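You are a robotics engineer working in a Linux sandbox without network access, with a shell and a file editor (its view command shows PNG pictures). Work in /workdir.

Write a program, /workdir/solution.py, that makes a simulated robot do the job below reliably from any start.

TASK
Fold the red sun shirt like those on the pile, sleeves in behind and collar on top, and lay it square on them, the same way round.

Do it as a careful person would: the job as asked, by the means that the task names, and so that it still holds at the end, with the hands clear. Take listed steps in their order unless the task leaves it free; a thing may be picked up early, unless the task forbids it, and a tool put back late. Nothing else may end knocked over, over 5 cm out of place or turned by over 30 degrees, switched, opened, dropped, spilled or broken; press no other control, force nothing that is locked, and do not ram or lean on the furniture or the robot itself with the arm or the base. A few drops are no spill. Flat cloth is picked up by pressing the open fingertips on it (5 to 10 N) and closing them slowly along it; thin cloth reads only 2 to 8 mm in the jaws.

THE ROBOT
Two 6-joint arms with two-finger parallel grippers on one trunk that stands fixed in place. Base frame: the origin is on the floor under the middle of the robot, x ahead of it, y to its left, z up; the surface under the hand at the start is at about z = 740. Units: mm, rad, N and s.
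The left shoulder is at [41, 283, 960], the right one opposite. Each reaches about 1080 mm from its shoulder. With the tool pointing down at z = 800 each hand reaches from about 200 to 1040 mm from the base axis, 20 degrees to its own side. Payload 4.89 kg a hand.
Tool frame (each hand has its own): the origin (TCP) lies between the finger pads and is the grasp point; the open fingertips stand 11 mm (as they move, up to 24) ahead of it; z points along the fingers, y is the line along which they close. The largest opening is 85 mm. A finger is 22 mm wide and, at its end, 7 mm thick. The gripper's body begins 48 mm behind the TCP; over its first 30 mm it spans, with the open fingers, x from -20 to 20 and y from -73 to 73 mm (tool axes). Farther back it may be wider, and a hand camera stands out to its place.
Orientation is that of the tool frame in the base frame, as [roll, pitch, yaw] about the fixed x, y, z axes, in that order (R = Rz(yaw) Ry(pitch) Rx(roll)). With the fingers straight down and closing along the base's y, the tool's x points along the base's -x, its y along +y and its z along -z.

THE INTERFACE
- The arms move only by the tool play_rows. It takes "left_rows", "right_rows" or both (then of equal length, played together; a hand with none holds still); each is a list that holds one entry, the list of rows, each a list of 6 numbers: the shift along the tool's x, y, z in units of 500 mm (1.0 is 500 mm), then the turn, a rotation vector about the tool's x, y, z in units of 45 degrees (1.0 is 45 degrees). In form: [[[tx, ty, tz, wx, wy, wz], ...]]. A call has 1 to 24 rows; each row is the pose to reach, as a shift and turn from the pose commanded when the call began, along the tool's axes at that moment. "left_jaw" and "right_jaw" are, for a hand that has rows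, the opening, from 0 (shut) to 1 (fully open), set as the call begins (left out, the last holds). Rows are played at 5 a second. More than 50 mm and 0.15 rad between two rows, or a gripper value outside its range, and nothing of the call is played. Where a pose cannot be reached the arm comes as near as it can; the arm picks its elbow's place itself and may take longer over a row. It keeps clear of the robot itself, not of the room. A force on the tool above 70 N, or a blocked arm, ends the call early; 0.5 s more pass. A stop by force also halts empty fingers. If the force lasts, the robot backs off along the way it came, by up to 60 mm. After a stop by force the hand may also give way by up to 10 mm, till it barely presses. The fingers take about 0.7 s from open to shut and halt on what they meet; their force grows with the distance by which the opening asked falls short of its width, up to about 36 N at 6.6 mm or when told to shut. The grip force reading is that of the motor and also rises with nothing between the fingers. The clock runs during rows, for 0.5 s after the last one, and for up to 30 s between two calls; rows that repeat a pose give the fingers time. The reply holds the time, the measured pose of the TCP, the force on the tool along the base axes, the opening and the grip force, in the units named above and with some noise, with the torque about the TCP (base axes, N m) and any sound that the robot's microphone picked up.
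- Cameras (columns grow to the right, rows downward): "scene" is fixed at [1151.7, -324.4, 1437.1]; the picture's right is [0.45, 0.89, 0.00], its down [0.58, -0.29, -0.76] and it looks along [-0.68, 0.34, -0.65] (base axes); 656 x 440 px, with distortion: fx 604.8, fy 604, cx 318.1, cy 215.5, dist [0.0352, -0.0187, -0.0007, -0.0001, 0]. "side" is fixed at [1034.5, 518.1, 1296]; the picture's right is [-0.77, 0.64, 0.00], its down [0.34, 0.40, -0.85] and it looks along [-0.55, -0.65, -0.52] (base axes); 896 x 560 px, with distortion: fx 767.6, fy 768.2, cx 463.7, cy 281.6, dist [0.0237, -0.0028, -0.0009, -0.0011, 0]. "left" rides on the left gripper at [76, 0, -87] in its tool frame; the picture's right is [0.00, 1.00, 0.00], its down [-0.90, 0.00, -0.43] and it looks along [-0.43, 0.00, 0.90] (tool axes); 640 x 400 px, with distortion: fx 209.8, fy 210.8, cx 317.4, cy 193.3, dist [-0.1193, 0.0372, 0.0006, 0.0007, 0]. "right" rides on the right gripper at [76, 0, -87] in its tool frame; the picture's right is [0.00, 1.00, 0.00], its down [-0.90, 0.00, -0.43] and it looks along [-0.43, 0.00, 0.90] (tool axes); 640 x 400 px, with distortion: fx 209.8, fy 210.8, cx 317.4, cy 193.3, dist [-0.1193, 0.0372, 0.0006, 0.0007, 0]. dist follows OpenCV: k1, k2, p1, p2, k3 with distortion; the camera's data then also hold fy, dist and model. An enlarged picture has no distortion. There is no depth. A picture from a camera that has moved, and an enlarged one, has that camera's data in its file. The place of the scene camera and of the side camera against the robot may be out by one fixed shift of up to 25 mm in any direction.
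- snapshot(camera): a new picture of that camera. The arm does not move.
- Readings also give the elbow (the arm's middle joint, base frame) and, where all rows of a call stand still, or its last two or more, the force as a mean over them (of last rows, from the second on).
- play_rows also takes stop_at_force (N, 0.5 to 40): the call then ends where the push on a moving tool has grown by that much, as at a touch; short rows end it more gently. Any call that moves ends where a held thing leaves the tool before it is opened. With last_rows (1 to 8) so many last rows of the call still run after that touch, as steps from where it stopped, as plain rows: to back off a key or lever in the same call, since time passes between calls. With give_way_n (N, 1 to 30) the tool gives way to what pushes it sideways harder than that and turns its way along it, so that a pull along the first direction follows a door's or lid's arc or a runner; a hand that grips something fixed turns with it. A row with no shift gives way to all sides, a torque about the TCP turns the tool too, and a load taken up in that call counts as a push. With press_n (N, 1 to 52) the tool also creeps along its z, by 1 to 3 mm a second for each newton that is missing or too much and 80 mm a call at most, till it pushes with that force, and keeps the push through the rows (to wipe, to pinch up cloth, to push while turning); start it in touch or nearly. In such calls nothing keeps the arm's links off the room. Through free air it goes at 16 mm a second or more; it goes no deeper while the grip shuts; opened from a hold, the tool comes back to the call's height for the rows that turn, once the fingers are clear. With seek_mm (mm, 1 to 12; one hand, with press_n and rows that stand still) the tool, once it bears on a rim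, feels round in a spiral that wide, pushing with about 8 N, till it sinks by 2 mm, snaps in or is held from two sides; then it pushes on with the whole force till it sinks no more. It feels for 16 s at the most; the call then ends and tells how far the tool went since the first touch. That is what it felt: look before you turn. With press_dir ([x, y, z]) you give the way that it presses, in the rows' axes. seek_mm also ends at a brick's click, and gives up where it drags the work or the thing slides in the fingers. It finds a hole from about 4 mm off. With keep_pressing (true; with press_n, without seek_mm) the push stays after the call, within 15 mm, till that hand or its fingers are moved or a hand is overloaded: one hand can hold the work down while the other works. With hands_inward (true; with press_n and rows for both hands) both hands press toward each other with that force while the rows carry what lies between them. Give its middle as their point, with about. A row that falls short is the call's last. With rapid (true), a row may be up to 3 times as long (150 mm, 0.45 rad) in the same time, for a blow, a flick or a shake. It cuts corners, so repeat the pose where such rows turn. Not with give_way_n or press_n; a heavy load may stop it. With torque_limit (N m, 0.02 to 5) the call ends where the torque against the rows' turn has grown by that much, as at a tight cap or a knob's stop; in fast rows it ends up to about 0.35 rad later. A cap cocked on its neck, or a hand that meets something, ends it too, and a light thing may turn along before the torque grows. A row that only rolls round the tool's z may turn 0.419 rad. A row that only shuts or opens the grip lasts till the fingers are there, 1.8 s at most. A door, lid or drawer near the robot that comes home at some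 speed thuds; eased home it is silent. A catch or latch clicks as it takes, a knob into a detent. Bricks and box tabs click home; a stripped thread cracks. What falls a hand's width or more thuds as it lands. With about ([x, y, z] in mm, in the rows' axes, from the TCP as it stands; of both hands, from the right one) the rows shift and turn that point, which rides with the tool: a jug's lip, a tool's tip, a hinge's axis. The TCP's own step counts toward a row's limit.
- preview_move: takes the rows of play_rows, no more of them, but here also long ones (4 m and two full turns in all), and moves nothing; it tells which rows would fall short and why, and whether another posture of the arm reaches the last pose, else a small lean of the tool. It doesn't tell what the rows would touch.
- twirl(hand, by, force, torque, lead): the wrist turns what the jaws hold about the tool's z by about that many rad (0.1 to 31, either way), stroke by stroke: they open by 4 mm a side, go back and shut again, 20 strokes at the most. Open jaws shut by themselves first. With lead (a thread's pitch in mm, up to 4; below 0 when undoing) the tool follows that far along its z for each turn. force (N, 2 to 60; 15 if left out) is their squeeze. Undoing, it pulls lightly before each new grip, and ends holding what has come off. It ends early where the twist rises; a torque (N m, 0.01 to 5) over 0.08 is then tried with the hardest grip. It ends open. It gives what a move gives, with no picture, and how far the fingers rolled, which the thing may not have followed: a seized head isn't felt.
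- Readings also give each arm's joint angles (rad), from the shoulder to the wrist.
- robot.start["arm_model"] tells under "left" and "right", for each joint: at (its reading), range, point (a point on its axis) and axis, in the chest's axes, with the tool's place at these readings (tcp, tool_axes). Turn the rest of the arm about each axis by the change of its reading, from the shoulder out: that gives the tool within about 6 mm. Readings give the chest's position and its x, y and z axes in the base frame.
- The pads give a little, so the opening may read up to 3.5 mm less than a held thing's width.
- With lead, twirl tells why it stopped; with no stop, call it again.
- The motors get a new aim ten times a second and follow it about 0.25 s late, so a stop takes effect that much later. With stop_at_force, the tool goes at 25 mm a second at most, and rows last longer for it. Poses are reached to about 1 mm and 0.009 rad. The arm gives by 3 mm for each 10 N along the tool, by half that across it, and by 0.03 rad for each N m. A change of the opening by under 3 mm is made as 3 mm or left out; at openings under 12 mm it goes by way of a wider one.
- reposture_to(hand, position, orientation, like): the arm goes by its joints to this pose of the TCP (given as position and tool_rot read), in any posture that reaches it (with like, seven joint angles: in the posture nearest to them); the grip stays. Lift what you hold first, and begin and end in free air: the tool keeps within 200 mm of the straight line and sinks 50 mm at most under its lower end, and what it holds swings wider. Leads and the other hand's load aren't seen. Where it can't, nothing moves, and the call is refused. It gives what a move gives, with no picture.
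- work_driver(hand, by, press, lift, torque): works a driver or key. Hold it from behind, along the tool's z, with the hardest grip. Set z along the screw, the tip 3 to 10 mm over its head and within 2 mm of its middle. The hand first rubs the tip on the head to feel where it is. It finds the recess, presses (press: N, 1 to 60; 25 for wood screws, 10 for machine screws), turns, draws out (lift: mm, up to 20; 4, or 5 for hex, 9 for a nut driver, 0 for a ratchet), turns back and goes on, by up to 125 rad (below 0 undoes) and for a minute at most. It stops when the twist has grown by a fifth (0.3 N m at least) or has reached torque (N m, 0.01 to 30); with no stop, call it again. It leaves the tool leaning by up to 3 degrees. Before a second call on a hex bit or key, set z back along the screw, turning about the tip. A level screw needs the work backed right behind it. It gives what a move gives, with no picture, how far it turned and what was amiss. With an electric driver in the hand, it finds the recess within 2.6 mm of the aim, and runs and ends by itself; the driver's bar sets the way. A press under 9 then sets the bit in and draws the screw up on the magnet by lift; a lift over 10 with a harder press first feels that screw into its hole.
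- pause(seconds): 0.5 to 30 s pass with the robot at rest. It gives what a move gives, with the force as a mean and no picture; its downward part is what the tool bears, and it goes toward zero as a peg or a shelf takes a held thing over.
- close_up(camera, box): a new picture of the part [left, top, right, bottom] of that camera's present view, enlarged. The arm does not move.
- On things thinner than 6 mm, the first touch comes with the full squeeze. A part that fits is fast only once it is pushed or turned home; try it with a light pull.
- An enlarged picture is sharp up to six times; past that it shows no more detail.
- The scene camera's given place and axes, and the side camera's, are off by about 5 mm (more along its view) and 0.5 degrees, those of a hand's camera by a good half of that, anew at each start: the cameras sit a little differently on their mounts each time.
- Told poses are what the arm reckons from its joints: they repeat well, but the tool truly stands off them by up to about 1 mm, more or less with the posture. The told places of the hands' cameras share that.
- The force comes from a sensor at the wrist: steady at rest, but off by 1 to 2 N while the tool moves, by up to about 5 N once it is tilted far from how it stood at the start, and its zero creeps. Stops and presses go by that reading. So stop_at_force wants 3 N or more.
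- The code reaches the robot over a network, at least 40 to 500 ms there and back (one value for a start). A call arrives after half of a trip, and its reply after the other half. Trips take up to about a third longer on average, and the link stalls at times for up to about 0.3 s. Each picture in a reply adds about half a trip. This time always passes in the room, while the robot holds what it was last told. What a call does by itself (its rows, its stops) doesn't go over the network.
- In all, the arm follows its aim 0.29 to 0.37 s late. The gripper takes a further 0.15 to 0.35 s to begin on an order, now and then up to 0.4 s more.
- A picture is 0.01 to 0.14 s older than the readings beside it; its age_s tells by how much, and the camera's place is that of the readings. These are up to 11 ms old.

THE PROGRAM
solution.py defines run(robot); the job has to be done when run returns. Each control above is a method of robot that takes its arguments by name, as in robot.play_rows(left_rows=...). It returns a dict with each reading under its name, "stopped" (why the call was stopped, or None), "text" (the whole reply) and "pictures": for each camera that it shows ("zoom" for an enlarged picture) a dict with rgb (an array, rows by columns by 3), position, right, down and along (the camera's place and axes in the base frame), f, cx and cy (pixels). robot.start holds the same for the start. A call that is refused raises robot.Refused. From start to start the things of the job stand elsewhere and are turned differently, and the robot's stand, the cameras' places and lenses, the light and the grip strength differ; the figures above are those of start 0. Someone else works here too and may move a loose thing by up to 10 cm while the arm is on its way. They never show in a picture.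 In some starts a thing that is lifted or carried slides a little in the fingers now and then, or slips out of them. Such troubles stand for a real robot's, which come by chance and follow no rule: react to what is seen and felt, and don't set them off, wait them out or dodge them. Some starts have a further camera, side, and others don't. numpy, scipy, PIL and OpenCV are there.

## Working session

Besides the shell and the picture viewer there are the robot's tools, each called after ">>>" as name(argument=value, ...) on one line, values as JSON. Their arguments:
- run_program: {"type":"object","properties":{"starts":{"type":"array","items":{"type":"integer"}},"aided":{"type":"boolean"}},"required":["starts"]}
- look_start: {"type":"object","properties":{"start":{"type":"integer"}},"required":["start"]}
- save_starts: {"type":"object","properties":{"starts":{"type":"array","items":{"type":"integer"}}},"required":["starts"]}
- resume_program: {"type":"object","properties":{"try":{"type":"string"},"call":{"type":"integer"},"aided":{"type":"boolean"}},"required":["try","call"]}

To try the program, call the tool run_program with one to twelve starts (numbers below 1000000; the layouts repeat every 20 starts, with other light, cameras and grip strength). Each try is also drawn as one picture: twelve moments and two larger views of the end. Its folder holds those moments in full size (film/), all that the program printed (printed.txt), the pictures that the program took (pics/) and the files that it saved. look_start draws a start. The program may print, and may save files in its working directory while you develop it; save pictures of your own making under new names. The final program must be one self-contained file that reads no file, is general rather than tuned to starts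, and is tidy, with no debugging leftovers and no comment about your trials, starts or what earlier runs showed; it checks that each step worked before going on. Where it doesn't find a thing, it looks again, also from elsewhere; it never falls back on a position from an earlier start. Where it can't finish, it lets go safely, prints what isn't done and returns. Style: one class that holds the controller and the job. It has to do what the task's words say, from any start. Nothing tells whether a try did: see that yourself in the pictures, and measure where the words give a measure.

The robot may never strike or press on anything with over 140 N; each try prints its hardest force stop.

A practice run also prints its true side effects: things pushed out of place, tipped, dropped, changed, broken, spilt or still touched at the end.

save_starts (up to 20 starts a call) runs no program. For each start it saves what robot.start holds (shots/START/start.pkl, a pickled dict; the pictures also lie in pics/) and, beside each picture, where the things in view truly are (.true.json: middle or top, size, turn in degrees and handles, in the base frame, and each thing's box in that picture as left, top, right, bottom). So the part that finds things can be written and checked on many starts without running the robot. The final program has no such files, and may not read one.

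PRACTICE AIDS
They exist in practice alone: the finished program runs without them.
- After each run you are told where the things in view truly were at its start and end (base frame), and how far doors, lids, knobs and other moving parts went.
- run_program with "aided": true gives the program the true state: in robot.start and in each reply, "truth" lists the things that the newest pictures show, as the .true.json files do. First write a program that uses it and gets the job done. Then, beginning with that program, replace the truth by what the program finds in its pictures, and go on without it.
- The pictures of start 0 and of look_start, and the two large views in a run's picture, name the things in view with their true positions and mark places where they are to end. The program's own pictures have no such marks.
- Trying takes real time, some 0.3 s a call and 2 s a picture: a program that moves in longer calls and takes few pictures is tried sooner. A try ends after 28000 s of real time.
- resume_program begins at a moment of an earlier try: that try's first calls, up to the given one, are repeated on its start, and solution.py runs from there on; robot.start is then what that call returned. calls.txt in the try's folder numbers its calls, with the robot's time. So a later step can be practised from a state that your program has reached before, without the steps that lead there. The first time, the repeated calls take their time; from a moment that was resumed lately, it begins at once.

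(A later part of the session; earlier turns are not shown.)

```bash
cd /workdir; cat src/a_head.py src/b_vision.py
```

```text
"""Folds the sun shirt like those on the pile and lays it square on them.

The shirt is opened by its sleeves and then drawn out by its hem, so that it lies flat with its back
up. Its sides are folded in and its hem is folded up to the collar. The packet is lifted by that fold,
turned over and draped onto the pile. After every step a hand's camera tells what came of it.

Lengths are in mm and angles in degrees. On the shirt, u runs from the back of the neck away from the
hem and v runs to the left of that.
"""
from collections import namedtuple

import cv2
import numpy as np
from scipy import ndimage
from scipy.spatial.transform import Rotation

HANDS = ('left', 'right')
TABLE_Z = 740.0
FINGERTIP = 23.0
FULL_OPENING = 85.0

Frame = namedtuple('Frame', 'origin angle')
Sight = namedtuple('Sight', 'view mask points depth seams sun letters')
Sleeve = namedtuple('Sleeve', 'score spot other')
Pile = namedtuple('Pile', 'sun height half_width length corners')


class Trouble(Exception):
    """A step did not go as planned."""


# ----- geometry -----

DOWN = np.diag([-1.0, 1.0, -1.0])


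def unit(vector):
    vector = np.asarray(vector, float)
    return vector / np.maximum(np.linalg.norm(vector, axis=-1, keepdims=True), 1e-9)


def distance(a, b):
    return np.linalg.norm(np.subtract(a, b), axis=-1)


def towards(degrees):
    return np.stack([np.cos(np.radians(degrees)), np.sin(np.radians(degrees))], -1)


def bearing(vector):
    return float(np.degrees(np.arctan2(vector[1], vector[0])))


def wrap(degrees, period=360.0):
    return (degrees + period / 2) % period - period / 2


def at(xy, height):
    """The point that stands so high over the table."""
    return np.array([xy[0], xy[1], TABLE_Z + height])


def place(frame, uv):
    """Points given in a frame, as points of the table."""
    return frame.origin + np.asarray(uv, float) @ towards([frame.angle, frame.angle + 90])


def local(frame, xy):
    """Points of the table, as points in a frame."""
    return (xy - frame.origin) @ towards([frame.angle, frame.angle + 90]).T


def attitude(yaw, lean=(0, 0)):
    """Tool axes: fingers down, turned by yaw, then leaning along the level vector(s) lean."""
    lean = np.radians(np.asarray(lean, float))
    axis = np.stack([lean[..., 1], -lean[..., 0], np.zeros_like(lean[..., 0])], -1)
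    return Rotation.from_rotvec(axis).as_matrix() @ Rotation.from_euler('z', yaw, degrees=True).as_matrix() @ DOWN


def yaw_and_lean(axes):
    """The inverse of attitude."""
    lean = unit(axes[:2, 2]) * np.degrees(np.arccos(np.clip(-axes[2, 2], -1, 1)))
    upright = attitude(0, lean) @ DOWN
    return bearing(-(upright.T @ axes)[:2, 0]), lean


# ----- the arms' reach and clearance -----

FORBIDDEN = 20000.0
RADII = np.array([58, 58, 58, 48, 48, 48, 52, 50, 50, 50, 50, 46, 46, 40, 30, 30, 18, 26], float)
LEANS = np.array([(ahead, aside) for ahead in range(-20, 91, 5) for aside in range(-80, 81, 5)
                  if np.hypot(ahead, aside) < 45 or np.hypot(ahead, aside) <= 90 and ahead % 10 == aside % 10 == 0])


def arm_geometry(model, chest):
    """The place of an arm's base and the lengths of its links."""
    point, axis = np.array(model['point']) + chest, np.array(model['axis'])
    across = axis[1]
    upper, fore = (np.linalg.norm(np.cross(point[b] - point[a], across)) for a, b in ((1, 3), (3, 4)))
    return dict(base=np.array([*point[0, :2], point[1, 2]]), upper=upper, fore=fore,
                shoulder=(point[1] - point[0]) @ across, offset=(point[5] - point[0]) @ across,
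                wrist=abs((point[6] - point[5]) @ axis[5]), hand=abs((model['tcp'] + chest - point[5]) @ axis[6]))


def penalty(excess):
    return FORBIDDEN * np.minimum(excess, 1) + 500 * excess


def posture(arm, tip, axes):
    """For fingertips at tip with each of the tool axes given: the arm's strain, and the arm as a chain of balls."""
    x, y, z = axes[..., 0], axes[..., 1], axes[..., 2]
    tcp = tip - FINGERTIP * z
    centre = tcp - arm['hand'] * z
    out = centre - arm['base']
    pan = np.arctan2(out[:, 1], out[:, 0]) - np.arcsin(arm['offset'] / np.hypot(out[:, 0], out[:, 1]).clip(200))
    ahead = np.stack([np.cos(pan), np.sin(pan), 0 * pan], -1)
    across = np.stack([-np.sin(pan), np.cos(pan), 0 * pan], -1)
    link = unit(np.cross(z, across))
    knuckle = centre - arm['wrist'] * link
    wrist = knuckle - arm['offset'] * across
    far, high = ((wrist - arm['base']) * ahead).sum(-1), wrist[:, 2] - arm['base'][2]
    span = np.hypot(far, high)
    rise = np.arctan2(high, far) + np.arccos(
        np.clip((span ** 2 + arm['upper'] ** 2 - arm['fore'] ** 2) / (2 * span * arm['upper']), -1, 1))
    elbow = arm['base'] + arm['upper'] * (np.cos(rise)[:, None] * ahead + np.sin(rise)[:, None] * [0, 0, 1])
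    inner = elbow + arm['shoulder'] * across
    balls = np.stack([inner - 0.25 * (elbow - arm['base']), inner,
                      *(elbow + share * (wrist - elbow) for share in np.linspace(0, 1, 5)),
                      (wrist + knuckle) / 2, knuckle, *(centre + along * z for along in (0, -25, 60, 120)),
                      tcp - 70 * z, tcp - 50 * z + 45 * y, tcp - 50 * z - 45 * y, tcp, tcp + 76 * x - 87 * z], 1)
    slack = arm['upper'] + arm['fore'] - span
    roll = np.degrees(np.arccos(np.clip(-(x * link).sum(-1), -1, 1)))
    over_table = balls[:, :, 2] - RADII - TABLE_Z
    excess = (np.maximum(0, 8 - slack) + np.maximum(0, roll - 165)
              + np.maximum(0, 55 - over_table[:, :11].min(1))
              + np.maximum(0, 4 - over_table[:, [11, 12, 13, 14, 15, 17]].min(1))
              + 100 * np.maximum(0, np.abs((z * across).sum(-1)) - 0.85))
    return np.maximum(0, 30 - slack) ** 2 + penalty(excess), balls


def crowding(balls, others):
    """The strain of each chain of balls for coming near the other arm's."""
    gap = (distance(balls[:, :, None], others[None, None]) - RADII[:, None] - RADII).min((1, 2))
    return np.maximum(0, 55 - gap) ** 2 + penalty(np.maximum(0, 22 - gap))


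# ----- pictures, redrawn as plans of the table -----

CELL = 1.5
GRID = np.stack(np.meshgrid(np.arange(560, 1300, CELL), np.arange(-660, 660, CELL), indexing='ij'), -1)
TURNS = 12


def project(picture, points):
    """The pixels at which a picture shows points of the base frame."""
    offset = np.asarray(points, float) - picture['position']
    depth = np.maximum(offset @ picture['along'], 1e-3)
    x, y = offset @ picture['right'] / depth, offset @ picture['down'] / depth
    k1, k2, p1, p2, k3 = picture.get('dist', np.zeros(5))
    r2 = x * x + y * y
    gain = 1 + r2 * (k1 + r2 * (k2 + r2 * k3))
    u = x * gain + 2 * p1 * x * y + p2 * (r2 + 2 * x * x)
    v = y * gain + 2 * p2 * x * y + p1 * (r2 + 2 * y * y)
    return np.stack([picture['f'] * u + picture['cx'], picture.get('fy', picture['f']) * v + picture['cy']], -1)


def plan_view(picture, height):
    """The picture redrawn on the grid, for things that lie so high over the table."""
    points = np.concatenate([GRID, np.full(GRID.shape[:2] + (1,), TABLE_Z + height)], -1)
    pixels = project(picture, points).astype(np.float32)
    return cv2.remap(picture['rgb'], pixels[..., 0], pixels[..., 1], cv2.INTER_LINEAR).astype(np.float32)


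def seen_at(picture, xy, height, plan_height):
    """Where points so high over the table appear in the picture's plan view for another height."""
    eye = np.asarray(picture['position'], float) - at((0, 0), 0)
    return eye[:2] + (xy - eye[:2]) * (eye[2] - plan_height) / (eye[2] - height)


def cells(points):
    return np.clip(np.rint((points - GRID[0, 0]) / CELL).astype(int), 0, np.array(GRID.shape[:2]) - 1)


def lookup(image, points):
    """The image's values at points of the table."""
    index = cells(points)
    return image[..., index[..., 0], index[..., 1]]


def morph(mask, how, radius):
    disc = cv2.getStructuringElement(cv2.MORPH_ELLIPSE, (2 * int(radius / CELL) + 1,) * 2)
    return cv2.morphologyEx(mask.astype(np.uint8), how, disc) > 0


def hull_mask(points):
    mask = np.zeros(GRID.shape[:2], np.uint8)
    return cv2.fillConvexPoly(mask, cv2.convexHull(cells(points)[:, ::-1].astype(np.int32)), 1) > 0


def blobs(mask, least):
    """The parts of a mask that cover at least so many square mm, largest first."""
    labels, _ = ndimage.label(mask)
    sizes = np.bincount(labels.ravel())[1:] * CELL ** 2
    return [labels == k + 1 for k in np.argsort(-sizes) if sizes[k] >= least]


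def colours(view):
    """Masks of the red cloth and of its yellow print."""
    r, g, b = view[..., 0], view[..., 1], view[..., 2]
    red = (r - g > 0.14 * r + 4) & (r - b > 0.16 * r + 4) & (g - b < 0.7 * (r - g))
    yellow = (g - b > 0.1 * g + 6) & (g - b >= 0.7 * (r - g)) & (r > 0.9 * g) & morph(red, cv2.MORPH_CLOSE, 40)
    return red, yellow


def cloth_mask(view):
    red, yellow = colours(view)
    return morph(ndimage.binary_fill_holes(morph(red | yellow, cv2.MORPH_CLOSE, 4)), cv2.MORPH_OPEN, 2)


def table_edges(view):
    """The x of the table's near edge and the y of its left edge, by the step in colour there; or None."""
    x, y = GRID[:, 0, 0], GRID[0, :, 1]
    bare = np.where((morph(view.sum(2) > 0, cv2.MORPH_ERODE, 6) & ~cloth_mask(view))[..., None], view, np.nan)
    edges = []
    for places, band in ((x[x < 760], bare[x < 760][:, np.abs(y - 250) < 150]),
                         (y[y > 400], bare[np.abs(x - 850) < 150][:, y > 400].swapaxes(0, 1))):
        steps = np.median(np.nan_to_num(distance(band[8:], band[:-8])), 1)
        if steps.max() < 40:
            return None
        edges.append(np.median(places[4:-4][steps > 0.8 * steps.max()]))
    return edges


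def find_suns(view):
    """The middles of the printed suns that show whole, or nearly so."""
    discs = blobs(morph(colours(view)[1], cv2.MORPH_OPEN, 6), 900)
    return [GRID[disc].mean(0) for disc in discs if disc.sum() * CELL ** 2 < 4500]


def lettering(view, face):
    """The points of the pale lettering within a mask of cloth."""
    blue = view[..., 2]
    return GRID[face & (blue > 1.5 * np.median(blue[face]) + 10)] if face.any() else GRID[face]


def find_print(view, near, within):
    """The frame of a shirt's print: the sun's middle, and the way to the collar by the lettering; or None."""
    suns = [sun for sun in find_suns(view) if distance(sun, near) < within]
    if not suns:
        return None
    sun = min(suns, key=lambda middle: distance(middle, near))
    letters = lettering(view, morph(cloth_mask(view), cv2.MORPH_ERODE, 3) & (np.abs(distance(GRID, sun) - 72) < 28))
    if len(letters) * CELL ** 2 < 250:
        return None
    across = np.linalg.svd(letters - letters.mean(0), full_matrices=False)[2][1]
    return Frame(sun, bearing(across * np.sign(across @ (sun - letters.mean(0)))))


def depth_map(mask):
    """How far each cell lies inside the mask's outline; below zero outside."""
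    inside, outside = (cv2.distanceTransform(part.astype(np.uint8), cv2.DIST_L2, 5) for part in (mask, ~mask))
    return CELL * np.where(mask, inside - 0.5, 0.5 - outside)


def seam_maps(view, depth):
    """For each of TURNS directions, how plainly (0 to 1) a thin dark line runs that way at each cell."""
    inner = (depth > 3).astype(np.float32)
    light = np.log(view[..., 0] + view[..., 1] + 10)
    filled = cv2.GaussianBlur(light * inner, (0, 0), 2) / (cv2.GaussianBlur(inner, (0, 0), 2) + 1e-4)
    light = np.where(inner > 0, light, filled)
    offsets = np.stack(np.mgrid[-10:11, -10:11], -1) * CELL
    maps = []
    for angle in np.arange(TURNS) * 180 / TURNS:
        along, across = offsets @ towards(angle) / 6.0, offsets @ towards(angle + 90) / 1.6
        bell = np.exp(-(along ** 2 + across ** 2) / 2)
        kernel = bell * (across ** 2 - (bell * across ** 2).sum() / bell.sum()) / bell.sum()
        maps.append(np.clip((cv2.filter2D(light, -1, kernel) - 0.012) / 0.012, 0, 1) * (depth > 6))
    return np.array(maps, np.float32)


def make_sight(view, mask):
    depth = depth_map(mask)
    sun = (colours(view)[1] & (depth > 3)).sum() * CELL ** 2 > 200
    letters = len(lettering(view, depth > 10)) * CELL ** 2 > 200
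    return Sight(view, mask, GRID[mask], depth, seam_maps(view, depth), sun, letters)


# ----- the shirt's pattern, and finding its parts -----

def line(*corners):
    """Points about 8 mm apart along a chain of corners."""
    pieces = [np.linspace(a, b, max(2, int(distance(a, b) / 8)), endpoint=False) for a, b in zip(corners, corners[1:])]
    return np.concatenate(pieces + [[corners[-1]]])


COLLAR_U, SUN_U, HEM_U = 13.0, -143.0, -425.0
MIRROR = np.array([1, -1])
COLLAR = line((8, -58), (11, -50), (2, -28), (0, 0), (2, 28), (11, 50), (8, 58))
SHOULDER = line((3, 64), (-26, 124))
SIDE = line((-195, 157), (-380, 157))
FLAT = ((COLLAR, 7), (SHOULDER, 8), (SHOULDER * MIRROR, 8), (SIDE, 14), (SIDE * MIRROR, 14))


def corner(points, angle, depth=26.0):
    """A spot just inside the cloth where it reaches farthest in a direction."""
    tip = points[np.argmax(points @ towards(angle))]
    return points[distance(points, tip) < depth].mean(0)


def outline(mask):
    """The mask's outline as evenly spaced points, 3 mm apart."""
    contours = cv2.findContours(mask.astype(np.uint8), cv2.RETR_EXTERNAL, cv2.CHAIN_APPROX_NONE)[0]
    index = max(contours, key=len)[:, 0]
    ring = ndimage.gaussian_filter1d(GRID[index[:, 1], index[:, 0]], 1.5, axis=0, mode='wrap')
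    run = np.cumsum(distance(ring, np.roll(ring, 1, 0)))
    return np.stack([np.interp(np.arange(run[0], run[-1], 3.0), run, ring[:, k]) for k in (0, 1)], -1)


def set_down(points, origins, firsts, seconds):
    """Points of a pattern, set down at each origin with that origin's two axes."""
    return origins[:, None] + points[:, :1] * firsts[:, None] + points[:, 1:] * seconds[:, None]


def on_edge(sight, points, slack):
    """The share of each line of points that lies on the cloth's outline."""
    return np.exp(-(lookup(sight.depth, points) / slack) ** 2).mean(-1)


def on_seam(sight, points, slack):
    """The share of each line of points that has a seam running along it."""
    ahead = unit(np.gradient(points, axis=-2))
    turn = np.rint(np.arctan2(ahead[..., 1], ahead[..., 0]) / np.pi * TURNS).astype(int) % TURNS
    index = cells(points + np.arange(-slack, slack + 0.1, CELL)[:, None, None, None] * ahead[..., ::-1] * MIRROR)
    return sight.seams[turn, index[..., 0], index[..., 1]].max(0).mean(-1)


def find_sleeves(sight):
    """The likeliest sleeves that lie out over the table, best first.

    A sleeve is a square corner of the outline with a stitched cuff on one side and the armhole behind it.
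    Each is given by the upper end of its cuff, and with the place where the other would lie on a flat shirt."""
    ring = outline(sight.mask)
    tips = np.concatenate([ring, ring])
    cuffs, tops = (np.concatenate([unit(np.roll(ring, way * steps, 0) - ring) for way in (1, -1)])
                   for steps in (22, -38))

    def edge(slack, *corners):
        return on_edge(sight, set_down(line(*corners), tips, cuffs, tops), slack)

    def seam(slack, *corners):
        return on_seam(sight, set_down(line(*corners), tips, cuffs, tops), slack)

    opening = np.degrees(np.arccos(np.clip((cuffs * tops).sum(1), -1, 1)))
    armhole = np.maximum(seam(12, (8, 131), (43, 121), (70, 99), (88, 72)),
                         0.8 * seam(12, (6, 126), (40, 98), (68, 68), (84, 42)))
    score = (np.exp(-((opening - 86) / 28) ** 4) * (lookup(sight.depth, tips + 40 * (cuffs + tops)) > 0)
             * edge(6, (0, 0), (90, 0)) * edge(9, (0, 0), (0, 133)) * seam(4.5, (10, 12), (75, 12))
             * (0.4 + 0.6 * edge(14, (96, 8), (100, 36))) * (0.2 + 0.8 * armhole)
             * (1 - 0.7 * seam(15, (12, 45), (55, 38))) * (1 - 0.7 * seam(6, (115, 12), (150, 12))))
    found = []
    for _ in range(2):
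        best = np.argmax(score)
        tip, cuff, top = tips[best], cuffs[best], tops[best]
        found.append(Sleeve(score[best], tip + 15 * cuff + 14 * top, tip + 290 * cuff + 385 * top))
        score = np.where(distance(tips, tips[best]) < 130, 0, score)
    return found


def find_hem(sight, facing):
    """How well a whole, straight hem faces about that way, and the way that it faces."""
    best = 0.0, facing
    for angle in facing + np.arange(-40, 41, 10):
        left, right = (sight.points[np.argmax(sight.points @ towards(angle + off))] for off in (45, -45))
        width = distance(left, right)
        if 255 < width < 345:
            frame = Frame(right, bearing(left - right))
            body = place(frame, line((25, 30), (25, 130), (width - 25, 130), (width - 25, 30)))
            score = (on_edge(sight, place(frame, line((0, 0), (width, 0))), 22)
                     * on_seam(sight, place(frame, line((25, 10), (width - 25, 10)))[None], 15)[0]
                     * (lookup(sight.depth, body) > 0).mean() ** 3)
            best = max(best, (score, frame.angle - 90))
    return best


def fit_outlines(sight, frame, outlines, reach, swing):
    """The frame nearby in which the outlines (points, slack) lie best on the cloth's, and how well each does."""
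    for shrink in (1.0, 0.2):
        steps = np.linspace(-shrink, shrink, 15)
        shifts = np.stack(np.meshgrid(steps * reach, steps * reach, steps * swing), -1).reshape(-1, 3)
        origins, angles = frame.origin + shifts[:, :2], frame.angle + shifts[:, 2]
        fits = np.array([on_edge(sight, set_down(points, origins, towards(angles), towards(angles + 90)), slack)
                         for points, slack in outlines])
        best = np.argmax(fits.sum(0))
        frame = Frame(origins[best], angles[best])
    return frame, fits[:, best]


def profile(sight, frame, side, levels):
    """How far the cloth reaches out to a side (1 or -1) of a frame, at each of some levels of u."""
    u, v = local(frame, sight.points).T
    return np.array([(side * v)[np.abs(u - level) < 2].max(initial=0) for level in levels])


def fit_flat(sight):
    """The frame of a shirt that lies flat with its collar away from the robot, and how well (0 to 1) it lies."""
    far = sight.points[sight.points[:, 0] > sight.points[:, 0].max() - 50]
    frame, fits = fit_outlines(sight, Frame(np.array([far[:, 0].max() - 20, far[:, 1].mean()]), 0), FLAT, 45, 21)
    u, v = local(frame, sight.points).T
    hem = u[np.abs(v) < 100].min(initial=0)
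    creases = lookup(sight.seams, place(frame, np.stack(np.mgrid[-220:-45:3, -75:76:3], -1))).max(0).mean()
    sleeves = min(profile(sight, frame, side, range(-160, -50, 10)).max() for side in (1, -1))
    return frame, min(fits.min(), 1 - abs(hem - HEM_U) / 90, 1 - 5 * creases, (sleeves - 150) / 30)
```

```bash
cd /workdir; sed -n 1,330p src/c_job.py
```

```text
# ----- the job -----

HOME = {'left': (at((800, 200), 430), attitude(0, (8, 0))), 'right': (at((760, -330), 250), attitude(0))}
ASIDE = {'left': (at((700, 420), 360), attitude(0)), 'right': HOME['right']}
LOOKOUTS = (HOME['left'], (at((760, 40), 430), attitude(0, (8, 0))), (at((760, 400), 430), attitude(0)))
HEM_FACES = {'pair': 0, 'turn': -90, 'hem': 180}
ROUNDS = 36
REACH = 1035.0
HANGING = 455.0
FIRM_PINCH = 1.2
ROUNDED_EDGE = 5.0


class Job:
    """The controller of the two arms, and the job that they do."""

    def __init__(self, robot):
        self.robot = robot
        self.reply = robot.start
        chest = np.array(robot.start['chest position'], float)
        self.arms = {hand: arm_geometry(robot.start['arm_model'][hand], chest) for hand in HANDS}
        self.pose = {hand: self.measured(hand) for hand in HANDS}
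        self.chance = np.random.default_rng(0)
        self.near_edge = self.left_edge = self.pile = self.sight = None
        self.laid = None        # how the shirt was last laid down
        self.held = []          # where the fingers then let go of it
        self.angles = [-50, 30, -20, 60, 0, -90, 90]    # the ways in which to try for a corner, in turn
        self.rounds = 0

    # ----- planning and making moves -----

    def ask(self, control, **arguments):
        try:
            self.reply = {**self.reply, 'stopped': None, **getattr(self.robot, control)(**arguments)}
        except self.robot.Refused as refusal:
            raise Trouble('the robot refused a call (%s)' % refusal)
        return self.reply

    def measured(self, hand):
        """A hand's pose as read: the point between its fingertips, and its axes."""
        axes = Rotation.from_euler('xyz', self.reply[hand + '_tool_rot']).as_matrix()
        return np.array(self.reply[hand + '_position'], float) + FINGERTIP * axes[:, 2], axes

    def spot(self, hand):
        return self.pose[hand][0][:2]

    def height(self, hand):
        return self.pose[hand][0][2] - TABLE_Z

    def yaw(self, hand):
        return yaw_and_lean(self.pose[hand][1])[0]

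    def heading(self, hand, point):
        return bearing(point[:2] - self.arms[hand]['base'][:2])

    def settle(self, options):
        """Picks one of each hand's poses, given as (tips, tool axes, costs), so that both arms reach and keep apart."""
        strain, balls, alone = {}, {}, {}
        for hand, (tip, axes, costs) in options.items():
            strain[hand], balls[hand] = posture(self.arms[hand], tip, axes)
            alone[hand] = np.argmin(strain[hand] + costs)
        found = []
        for order in (HANDS, HANDS[::-1]):
            pick = dict(alone)
            for hand, other in (order, order[::-1]) * 2:
                crowd = crowding(balls[hand], balls[other][pick[other]])
                pick[hand] = np.argmin(strain[hand] + options[hand][2] + crowd)
                if crowd[pick[hand]] == 0 and pick == alone:
                    break
            worst = crowd[pick[hand]] + sum(strain[h][pick[h]] for h in HANDS)
            found.append((worst + sum(options[h][2][pick[h]] for h in HANDS), worst, pick))
            if pick == alone:
                break
        _, worst, pick = min(found, key=lambda choice: choice[0])
        return {h: (options[h][0][pick[h]], options[h][1][pick[h]]) for h in HANDS}, worst

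    @staticmethod
    def fixed(pose):
        return pose[0][None], pose[1][None], np.zeros(1)

    def leaning(self, hand, tip, yaw, wanted):
        """The ways a hand may lean at a point of a path, the cheaper the nearer to the lean wanted."""
        heading = self.heading(hand, tip)
        leans = np.concatenate([[wanted], LEANS @ towards([heading, heading + 90])])
        return np.tile(tip, (len(leans), 1)), attitude(yaw, leans), 0.3 * distance(leans, wanted) ** 2

    def route(self, stops, start=None):
        """Poses along straight lines through the stops, and the worst strain on the way.

        A stop gives for a hand (tip, yaw), which leaves its lean free, or (tip, tool axes)."""
        poses, worst = [dict(start or self.pose)], 0.0
        for stop in stops:
            begin = poses[-1]
            yaws = {hand: yaw_and_lean(begin[hand][1])[0] for hand in stop}
            swings = {hand: wrap((yaw_and_lean(turn)[0] if np.ndim(turn) else turn) - yaws[hand])
                      for hand, (_, turn) in stop.items()}
            pieces = int(np.ceil(max(max(distance(stop[h][0], begin[h][0]) / 90, abs(swings[h]) / 30, 1)
                                     for h in stop)))
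            for k in range(1, pieces + 1):
                options = {hand: self.fixed(poses[-1][hand]) for hand in HANDS}
                for hand, (tip, turn) in stop.items():
                    here = begin[hand][0] + (tip - begin[hand][0]) * k / pieces
                    lean = yaw_and_lean(poses[-1][hand][1])[1]
                    if np.ndim(turn) and k == pieces:
                        options[hand] = self.fixed((tip, turn))
                        continue
                    lean = lean + (yaw_and_lean(turn)[1] - lean) / (pieces - k + 1) if np.ndim(turn) else lean / 2
                    options[hand] = self.leaning(hand, here, yaws[hand] + swings[hand] * k / pieces, lean)
                pose, strain = self.settle(options)
                poses.append(pose)
                worst = max(worst, strain)
        return poses, worst

    def play(self, rows, jaws=None, **how):
        """Plays rows of poses for the hands that they name; tells whether the hands got there."""
        for hand in rows[0]:
            tip, axes = self.pose[hand]
            tcp = tip - FINGERTIP * axes[:, 2]
            how[hand + '_rows'] = [[[*(axes.T @ (to - FINGERTIP * turn[:, 2] - tcp) / 500).tolist(),
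                                     *(Rotation.from_matrix(axes.T @ turn).as_rotvec() / (np.pi / 4)).tolist()]
                                    for to, turn in (row[hand] for row in rows)]]
            if jaws and hand in jaws:
                how[hand + '_jaw'] = jaws[hand] / FULL_OPENING
        arrived = not self.ask('play_rows', **how)['stopped']
        for hand, (tip, axes) in rows[-1].items():
            real_tip, real_axes = self.measured(hand)
            turned = Rotation.from_matrix(axes.T @ real_axes).magnitude() > 0.02
            self.pose[hand] = real_tip if distance(real_tip, tip) > 1.5 else tip, real_axes if turned else axes
            arrived = arrived and distance(real_tip, tip) < 15
        return arrived

    def follow(self, poses, hands, step=45.0, jaws=None):
        """Moves the hands from where they are through the poses after the first."""
        rows, last = [], self.pose
        for pose in poses[1:]:
            turns = {h: Rotation.from_matrix(last[h][1].T @ pose[h][1]).as_rotvec() for h in hands}
            count = int(np.ceil(max(max(distance(pose[h][0], last[h][0]) / step, np.linalg.norm(turns[h]) / 0.14, 0.01)
                                    for h in hands)))
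            rows += [{h: (last[h][0] + (pose[h][0] - last[h][0]) * share,
                          last[h][1] @ Rotation.from_rotvec(turns[h] * share).as_matrix()) for h in hands}
                     for share in np.arange(1, count + 1) / count]
            last = pose
        for first in range(0, len(rows), 24):
            if not self.play(rows[first:first + 24], None if first else jaws):
                raise Trouble('a move ended early (%s)' % (self.reply['stopped'] or 'it fell short'))

    def travel(self, *ways, step=45.0, jaws=None, anyhow=False):
        """Goes the first of the ways, each a list of stops, that is within reach; if anyhow, else the easiest."""
        routes = []
        for stops in ways:
            routes.append(self.route(stops))
            if routes[-1][1] < FORBIDDEN:
                break
        poses, strain = min(routes, key=lambda route: route[1])
        if strain >= FORBIDDEN and not anyhow:
            raise Trouble('a path is out of reach')
        self.follow(poses, [hand for hand in HANDS if any(hand in stop for stop in ways[0])], step, jaws)

    def move_empty(self, goal, jaws=None):
        """Takes empty hands through free air, together or one after the other."""
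        self.travel([goal], *([{hand: goal[hand]}, goal] for hand in goal), jaws=jaws, anyhow=True)

    def stay(self, hands, jaws, **how):
        self.play([{hand: self.pose[hand] for hand in hands}] * 2, jaws, **how)

    # ----- holding cloth -----

    def holds(self, hand):
        return 0.5 < self.reply[hand + '_width'] < 18

    def usable(self, hand):
        """The points of the shirt at which a hand may pinch it."""
        points = self.sight.points
        gap = -lookup(depth_map(hull_mask(self.pile.corners)), points)
        return points[(distance(points, self.arms[hand]['base'][:2]) < REACH) & (gap > 40)
                      & (points[:, 0] > self.near_edge + 6) & (points[:, 1] < self.left_edge - 6)]

    def nearest_usable(self, hand, spot, within=45.0):
        points = self.usable(hand)
        if not len(points) or distance(points, spot).min() > within:
            return None
        nearest = points[np.argmin(distance(points, spot))]
        return points[distance(points, nearest) < 12].mean(0)

    def grips(self, spots, closing, leeway, turn=0.0):
        """Poses for pinching at {hand: spot}, closing in about that direction, for a hand that is then to turn."""
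        options = {hand: self.fixed(ASIDE[hand]) for hand in HANDS}
        for hand, spot in spots.items():
            heading = self.heading(hand, spot)
            ways = [(heading + wrap(closing + 90 + off - heading, 180) + flip, off, tilt)
                    for off in np.linspace(-leeway, leeway, 2 * int(leeway // 10) + 1)
                    for flip in (0, 180) for tilt in range(-20, 50, 5)]
            axes = np.array([attitude(yaw, tilt * towards(yaw)) for yaw, _, tilt in ways])
            costs = np.array([0.5 * tilt ** 2 + 0.3 * off ** 2 + 0.1 * wrap(yaw + turn - heading) ** 2
                              for yaw, off, tilt in ways])
            # Leaning fingers touch with their rear corners, which are set on the spot.
            tips = np.array([at(spot + np.clip(tilt / 2, -8, 8) * towards(yaw), 4) for yaw, _, tilt in ways])
            options[hand] = tips, axes, costs + posture(self.arms[hand], tips + [0, 0, 66], axes)[0]
        return self.settle(options)

    def pinch(self, grips, hands, opening=26.0, top=12.0, floor=0.0):
        """Pinches up cloth that lies between the heights floor and top; a thin pinch is tried again farther in."""
        self.move_empty({h: (at(grips[h][0], top + 70), grips[h][1]) if h in hands else grips[h] for h in HANDS},
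                        jaws={hand: opening for hand in hands})
        self.travel([{h: (at(grips[h][0], top + 14), grips[h][1]) for h in hands}], anyhow=True)
        for hand in hands:
            spot, axes = grips[hand][0][:2], grips[hand][1]
            around = self.sight.points[distance(self.sight.points, spot) < 50]
            inward = unit(around.mean(0) - spot) if len(around) else np.zeros(2)
            for attempt in range(3):
                if attempt:
                    spot = spot + 8 * inward
                    self.stay([hand], {hand: opening})
                    self.travel([{hand: (at(spot, top + 14), axes)}], anyhow=True)
                heights = np.linspace(top + 14, floor - 4, 4 + int((top - floor) // 50))[1:]
                self.play([{hand: (at(spot, height), axes)} for height in heights], stop_at_force=4)
                self.stay([hand], {hand: 0}, press_n=6, press_dir=(-axes[2]).tolist())
                if self.reply[hand + '_width'] > FIRM_PINCH:
                    break
            if not self.holds(hand):
                raise Trouble('the fingers caught no cloth')

    def carry(self, hands, *ways, step=45.0):
        self.travel(*ways, step=step)
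        if not all(self.holds(hand) for hand in hands):
            raise Trouble('the cloth slipped from the fingers')

    def release(self, hands, opening=36.0):
        self.held = [self.spot(hand) for hand in hands]
        self.stay(hands, {hand: opening for hand in hands})
        height = max(self.height(hand) for hand in hands) + 70
        self.travel([{hand: (at(self.spot(hand), height), self.yaw(hand)) for hand in hands}], anyhow=True)

    def let_go(self):
        """Lays down whatever the hands hold, and lifts them clear."""
        self.pose = {hand: self.measured(hand) for hand in HANDS}
        aloft = [hand for hand in HANDS if self.holds(hand) and self.height(hand) > 130]
        if len(aloft) == 2:
            shift = np.array([850, self.pile_left() + 300]) - (self.spot('left') + self.spot('right')) / 2
            self.travel([{h: (at(self.spot(h) + shift, height), self.yaw(h)) for h in HANDS}
                         for height in (self.height('left'), 30)], anyhow=True)
            self.release(HANDS)
        elif aloft:
            self.move_empty({hand: ASIDE[hand] for hand in HANDS if hand not in aloft})
            self.lay_strip(aloft[0])
        elif low := [hand for hand in HANDS if self.height(hand) <= 130]:
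            self.release(low)

    # ----- looking -----

    def snapshot(self, camera):
        return self.ask('snapshot', camera=camera)['pictures'][camera]

    def pile_left(self):
        return self.pile.corners[:, 1].max()

    def view_stack(self, near):
        """Looks down on the sun near a point: the print's frame, its height and the cloth around it; or None."""
        pictures, suns = [], []
        for side in (-55, 55):
            self.move_empty({'right': (at(near + [45, side], 270), 0)}, jaws={'right': FULL_OPENING})
            pictures.append(self.snapshot('right'))
            seen = [sun for sun in find_suns(plan_view(pictures[-1], 50)) if distance(sun, near) < 110]
            if not seen:
                return None
            suns.append(min(seen, key=lambda sun: distance(sun, near)))
        height = min(np.arange(-10, 150, 0.5),
                     key=lambda h: distance(*(seen_at(p, sun, 50, h) for p, sun in zip(pictures, suns))))
        views = [plan_view(picture, height) for picture in pictures]
        frame = find_print((views[0] + views[1]) / 2, near, 130)
        parts = blobs(cloth_mask(views[0]) & cloth_mask(views[1]), 10000)
        parts = [part for part in parts if frame and lookup(part, frame.origin)]
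        return (frame, height, parts[0]) if parts else None

    def feel_height(self, spot, guess):
        """The height of the cloth at a spot, by a light touch of the shut right hand."""
        self.move_empty({'right': (at(spot, guess + 32), 0)}, jaws={'right': 12})
        axes = self.pose['right'][1]
        self.play([{'right': (at(spot, height), axes)} for height in np.linspace(guess + 32, 0, 9)[1:]], stop_at_force=3)
        height = self.height('right')
        self.move_empty({'right': (at(spot, height + 60), 0)})
        return height

    def measure_pile(self, near):
        """The pile whose sun lies near a point, or None if no neatly folded shirt is there."""
        stack = self.view_stack(near)
        if stack is None:
            return None
        sun, height, mask = stack
        u, v = local(sun, GRID[mask]).T
        fold = u[np.abs(v) < 40].min()
        half_width = np.ptp(v[(np.abs(u) < 30) & (np.abs(v) < 125)]) / 2 + ROUNDED_EDGE
        corners = place(sun, [(along, side * half_width) for along in (fold, COLLAR_U - SUN_U) for side in (1, -1)])
        if height < 5 or not 70 < half_width < 120 or not -125 < fold < -45 or mask[hull_mask(corners)].mean() < 0.7:
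            return None
        return Pile(sun, self.feel_height(sun.origin, height), half_width, COLLAR_U - SUN_U - fold, corners)

    def pile_sun(self, picture):
        """Where a picture shows the sun that is nearest to the pile's, or None."""
        suns = [sun for sun in find_suns(plan_view(picture, self.pile.height)) if distance(sun, self.pile.sun.origin) < 140]
        return min(suns, key=lambda sun: distance(sun, self.pile.sun.origin), default=None)

    def survey(self):
        """Finds the table's edges and the pile."""
        for lookout in LOOKOUTS:
            self.move_empty({'left': lookout, 'right': HOME['right']})
            picture = self.snapshot('left')
            self.near_edge, self.left_edge = table_edges(plan_view(picture, 0)) or (self.near_edge, self.left_edge)
            if self.pile is None:
                for sun in find_suns(plan_view(self.snapshot('right'), 40)) + find_suns(plan_view(picture, 40)):
                    if distance(sun, self.arms['right']['base'][:2]) < 950:
                        self.pile = self.pile or self.measure_pile(sun)
            if self.pile and self.near_edge:
                return
        raise Trouble('the pile or the table was not found')

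    def track_pile(self, picture):
        """Measures the pile again if the picture shows that it was moved."""
        sun = self.pile_sun(picture)
        if sun is not None and distance(sun, self.pile.sun.origin) > 30:
            moved = self.measure_pile(sun)
            if moved and abs(moved.height - self.pile.height) < 6:
                self.pile = moved
            self.move_empty({'right': HOME['right']})

    def look(self, height=6.0):
        """Looks down on the shirt, whose outline lies about so high over the table."""
        for lookout in LOOKOUTS:
            self.move_empty({'left': lookout, 'right': HOME['right']}, jaws={hand: FULL_OPENING for hand in HANDS})
            picture = self.snapshot('left')
```

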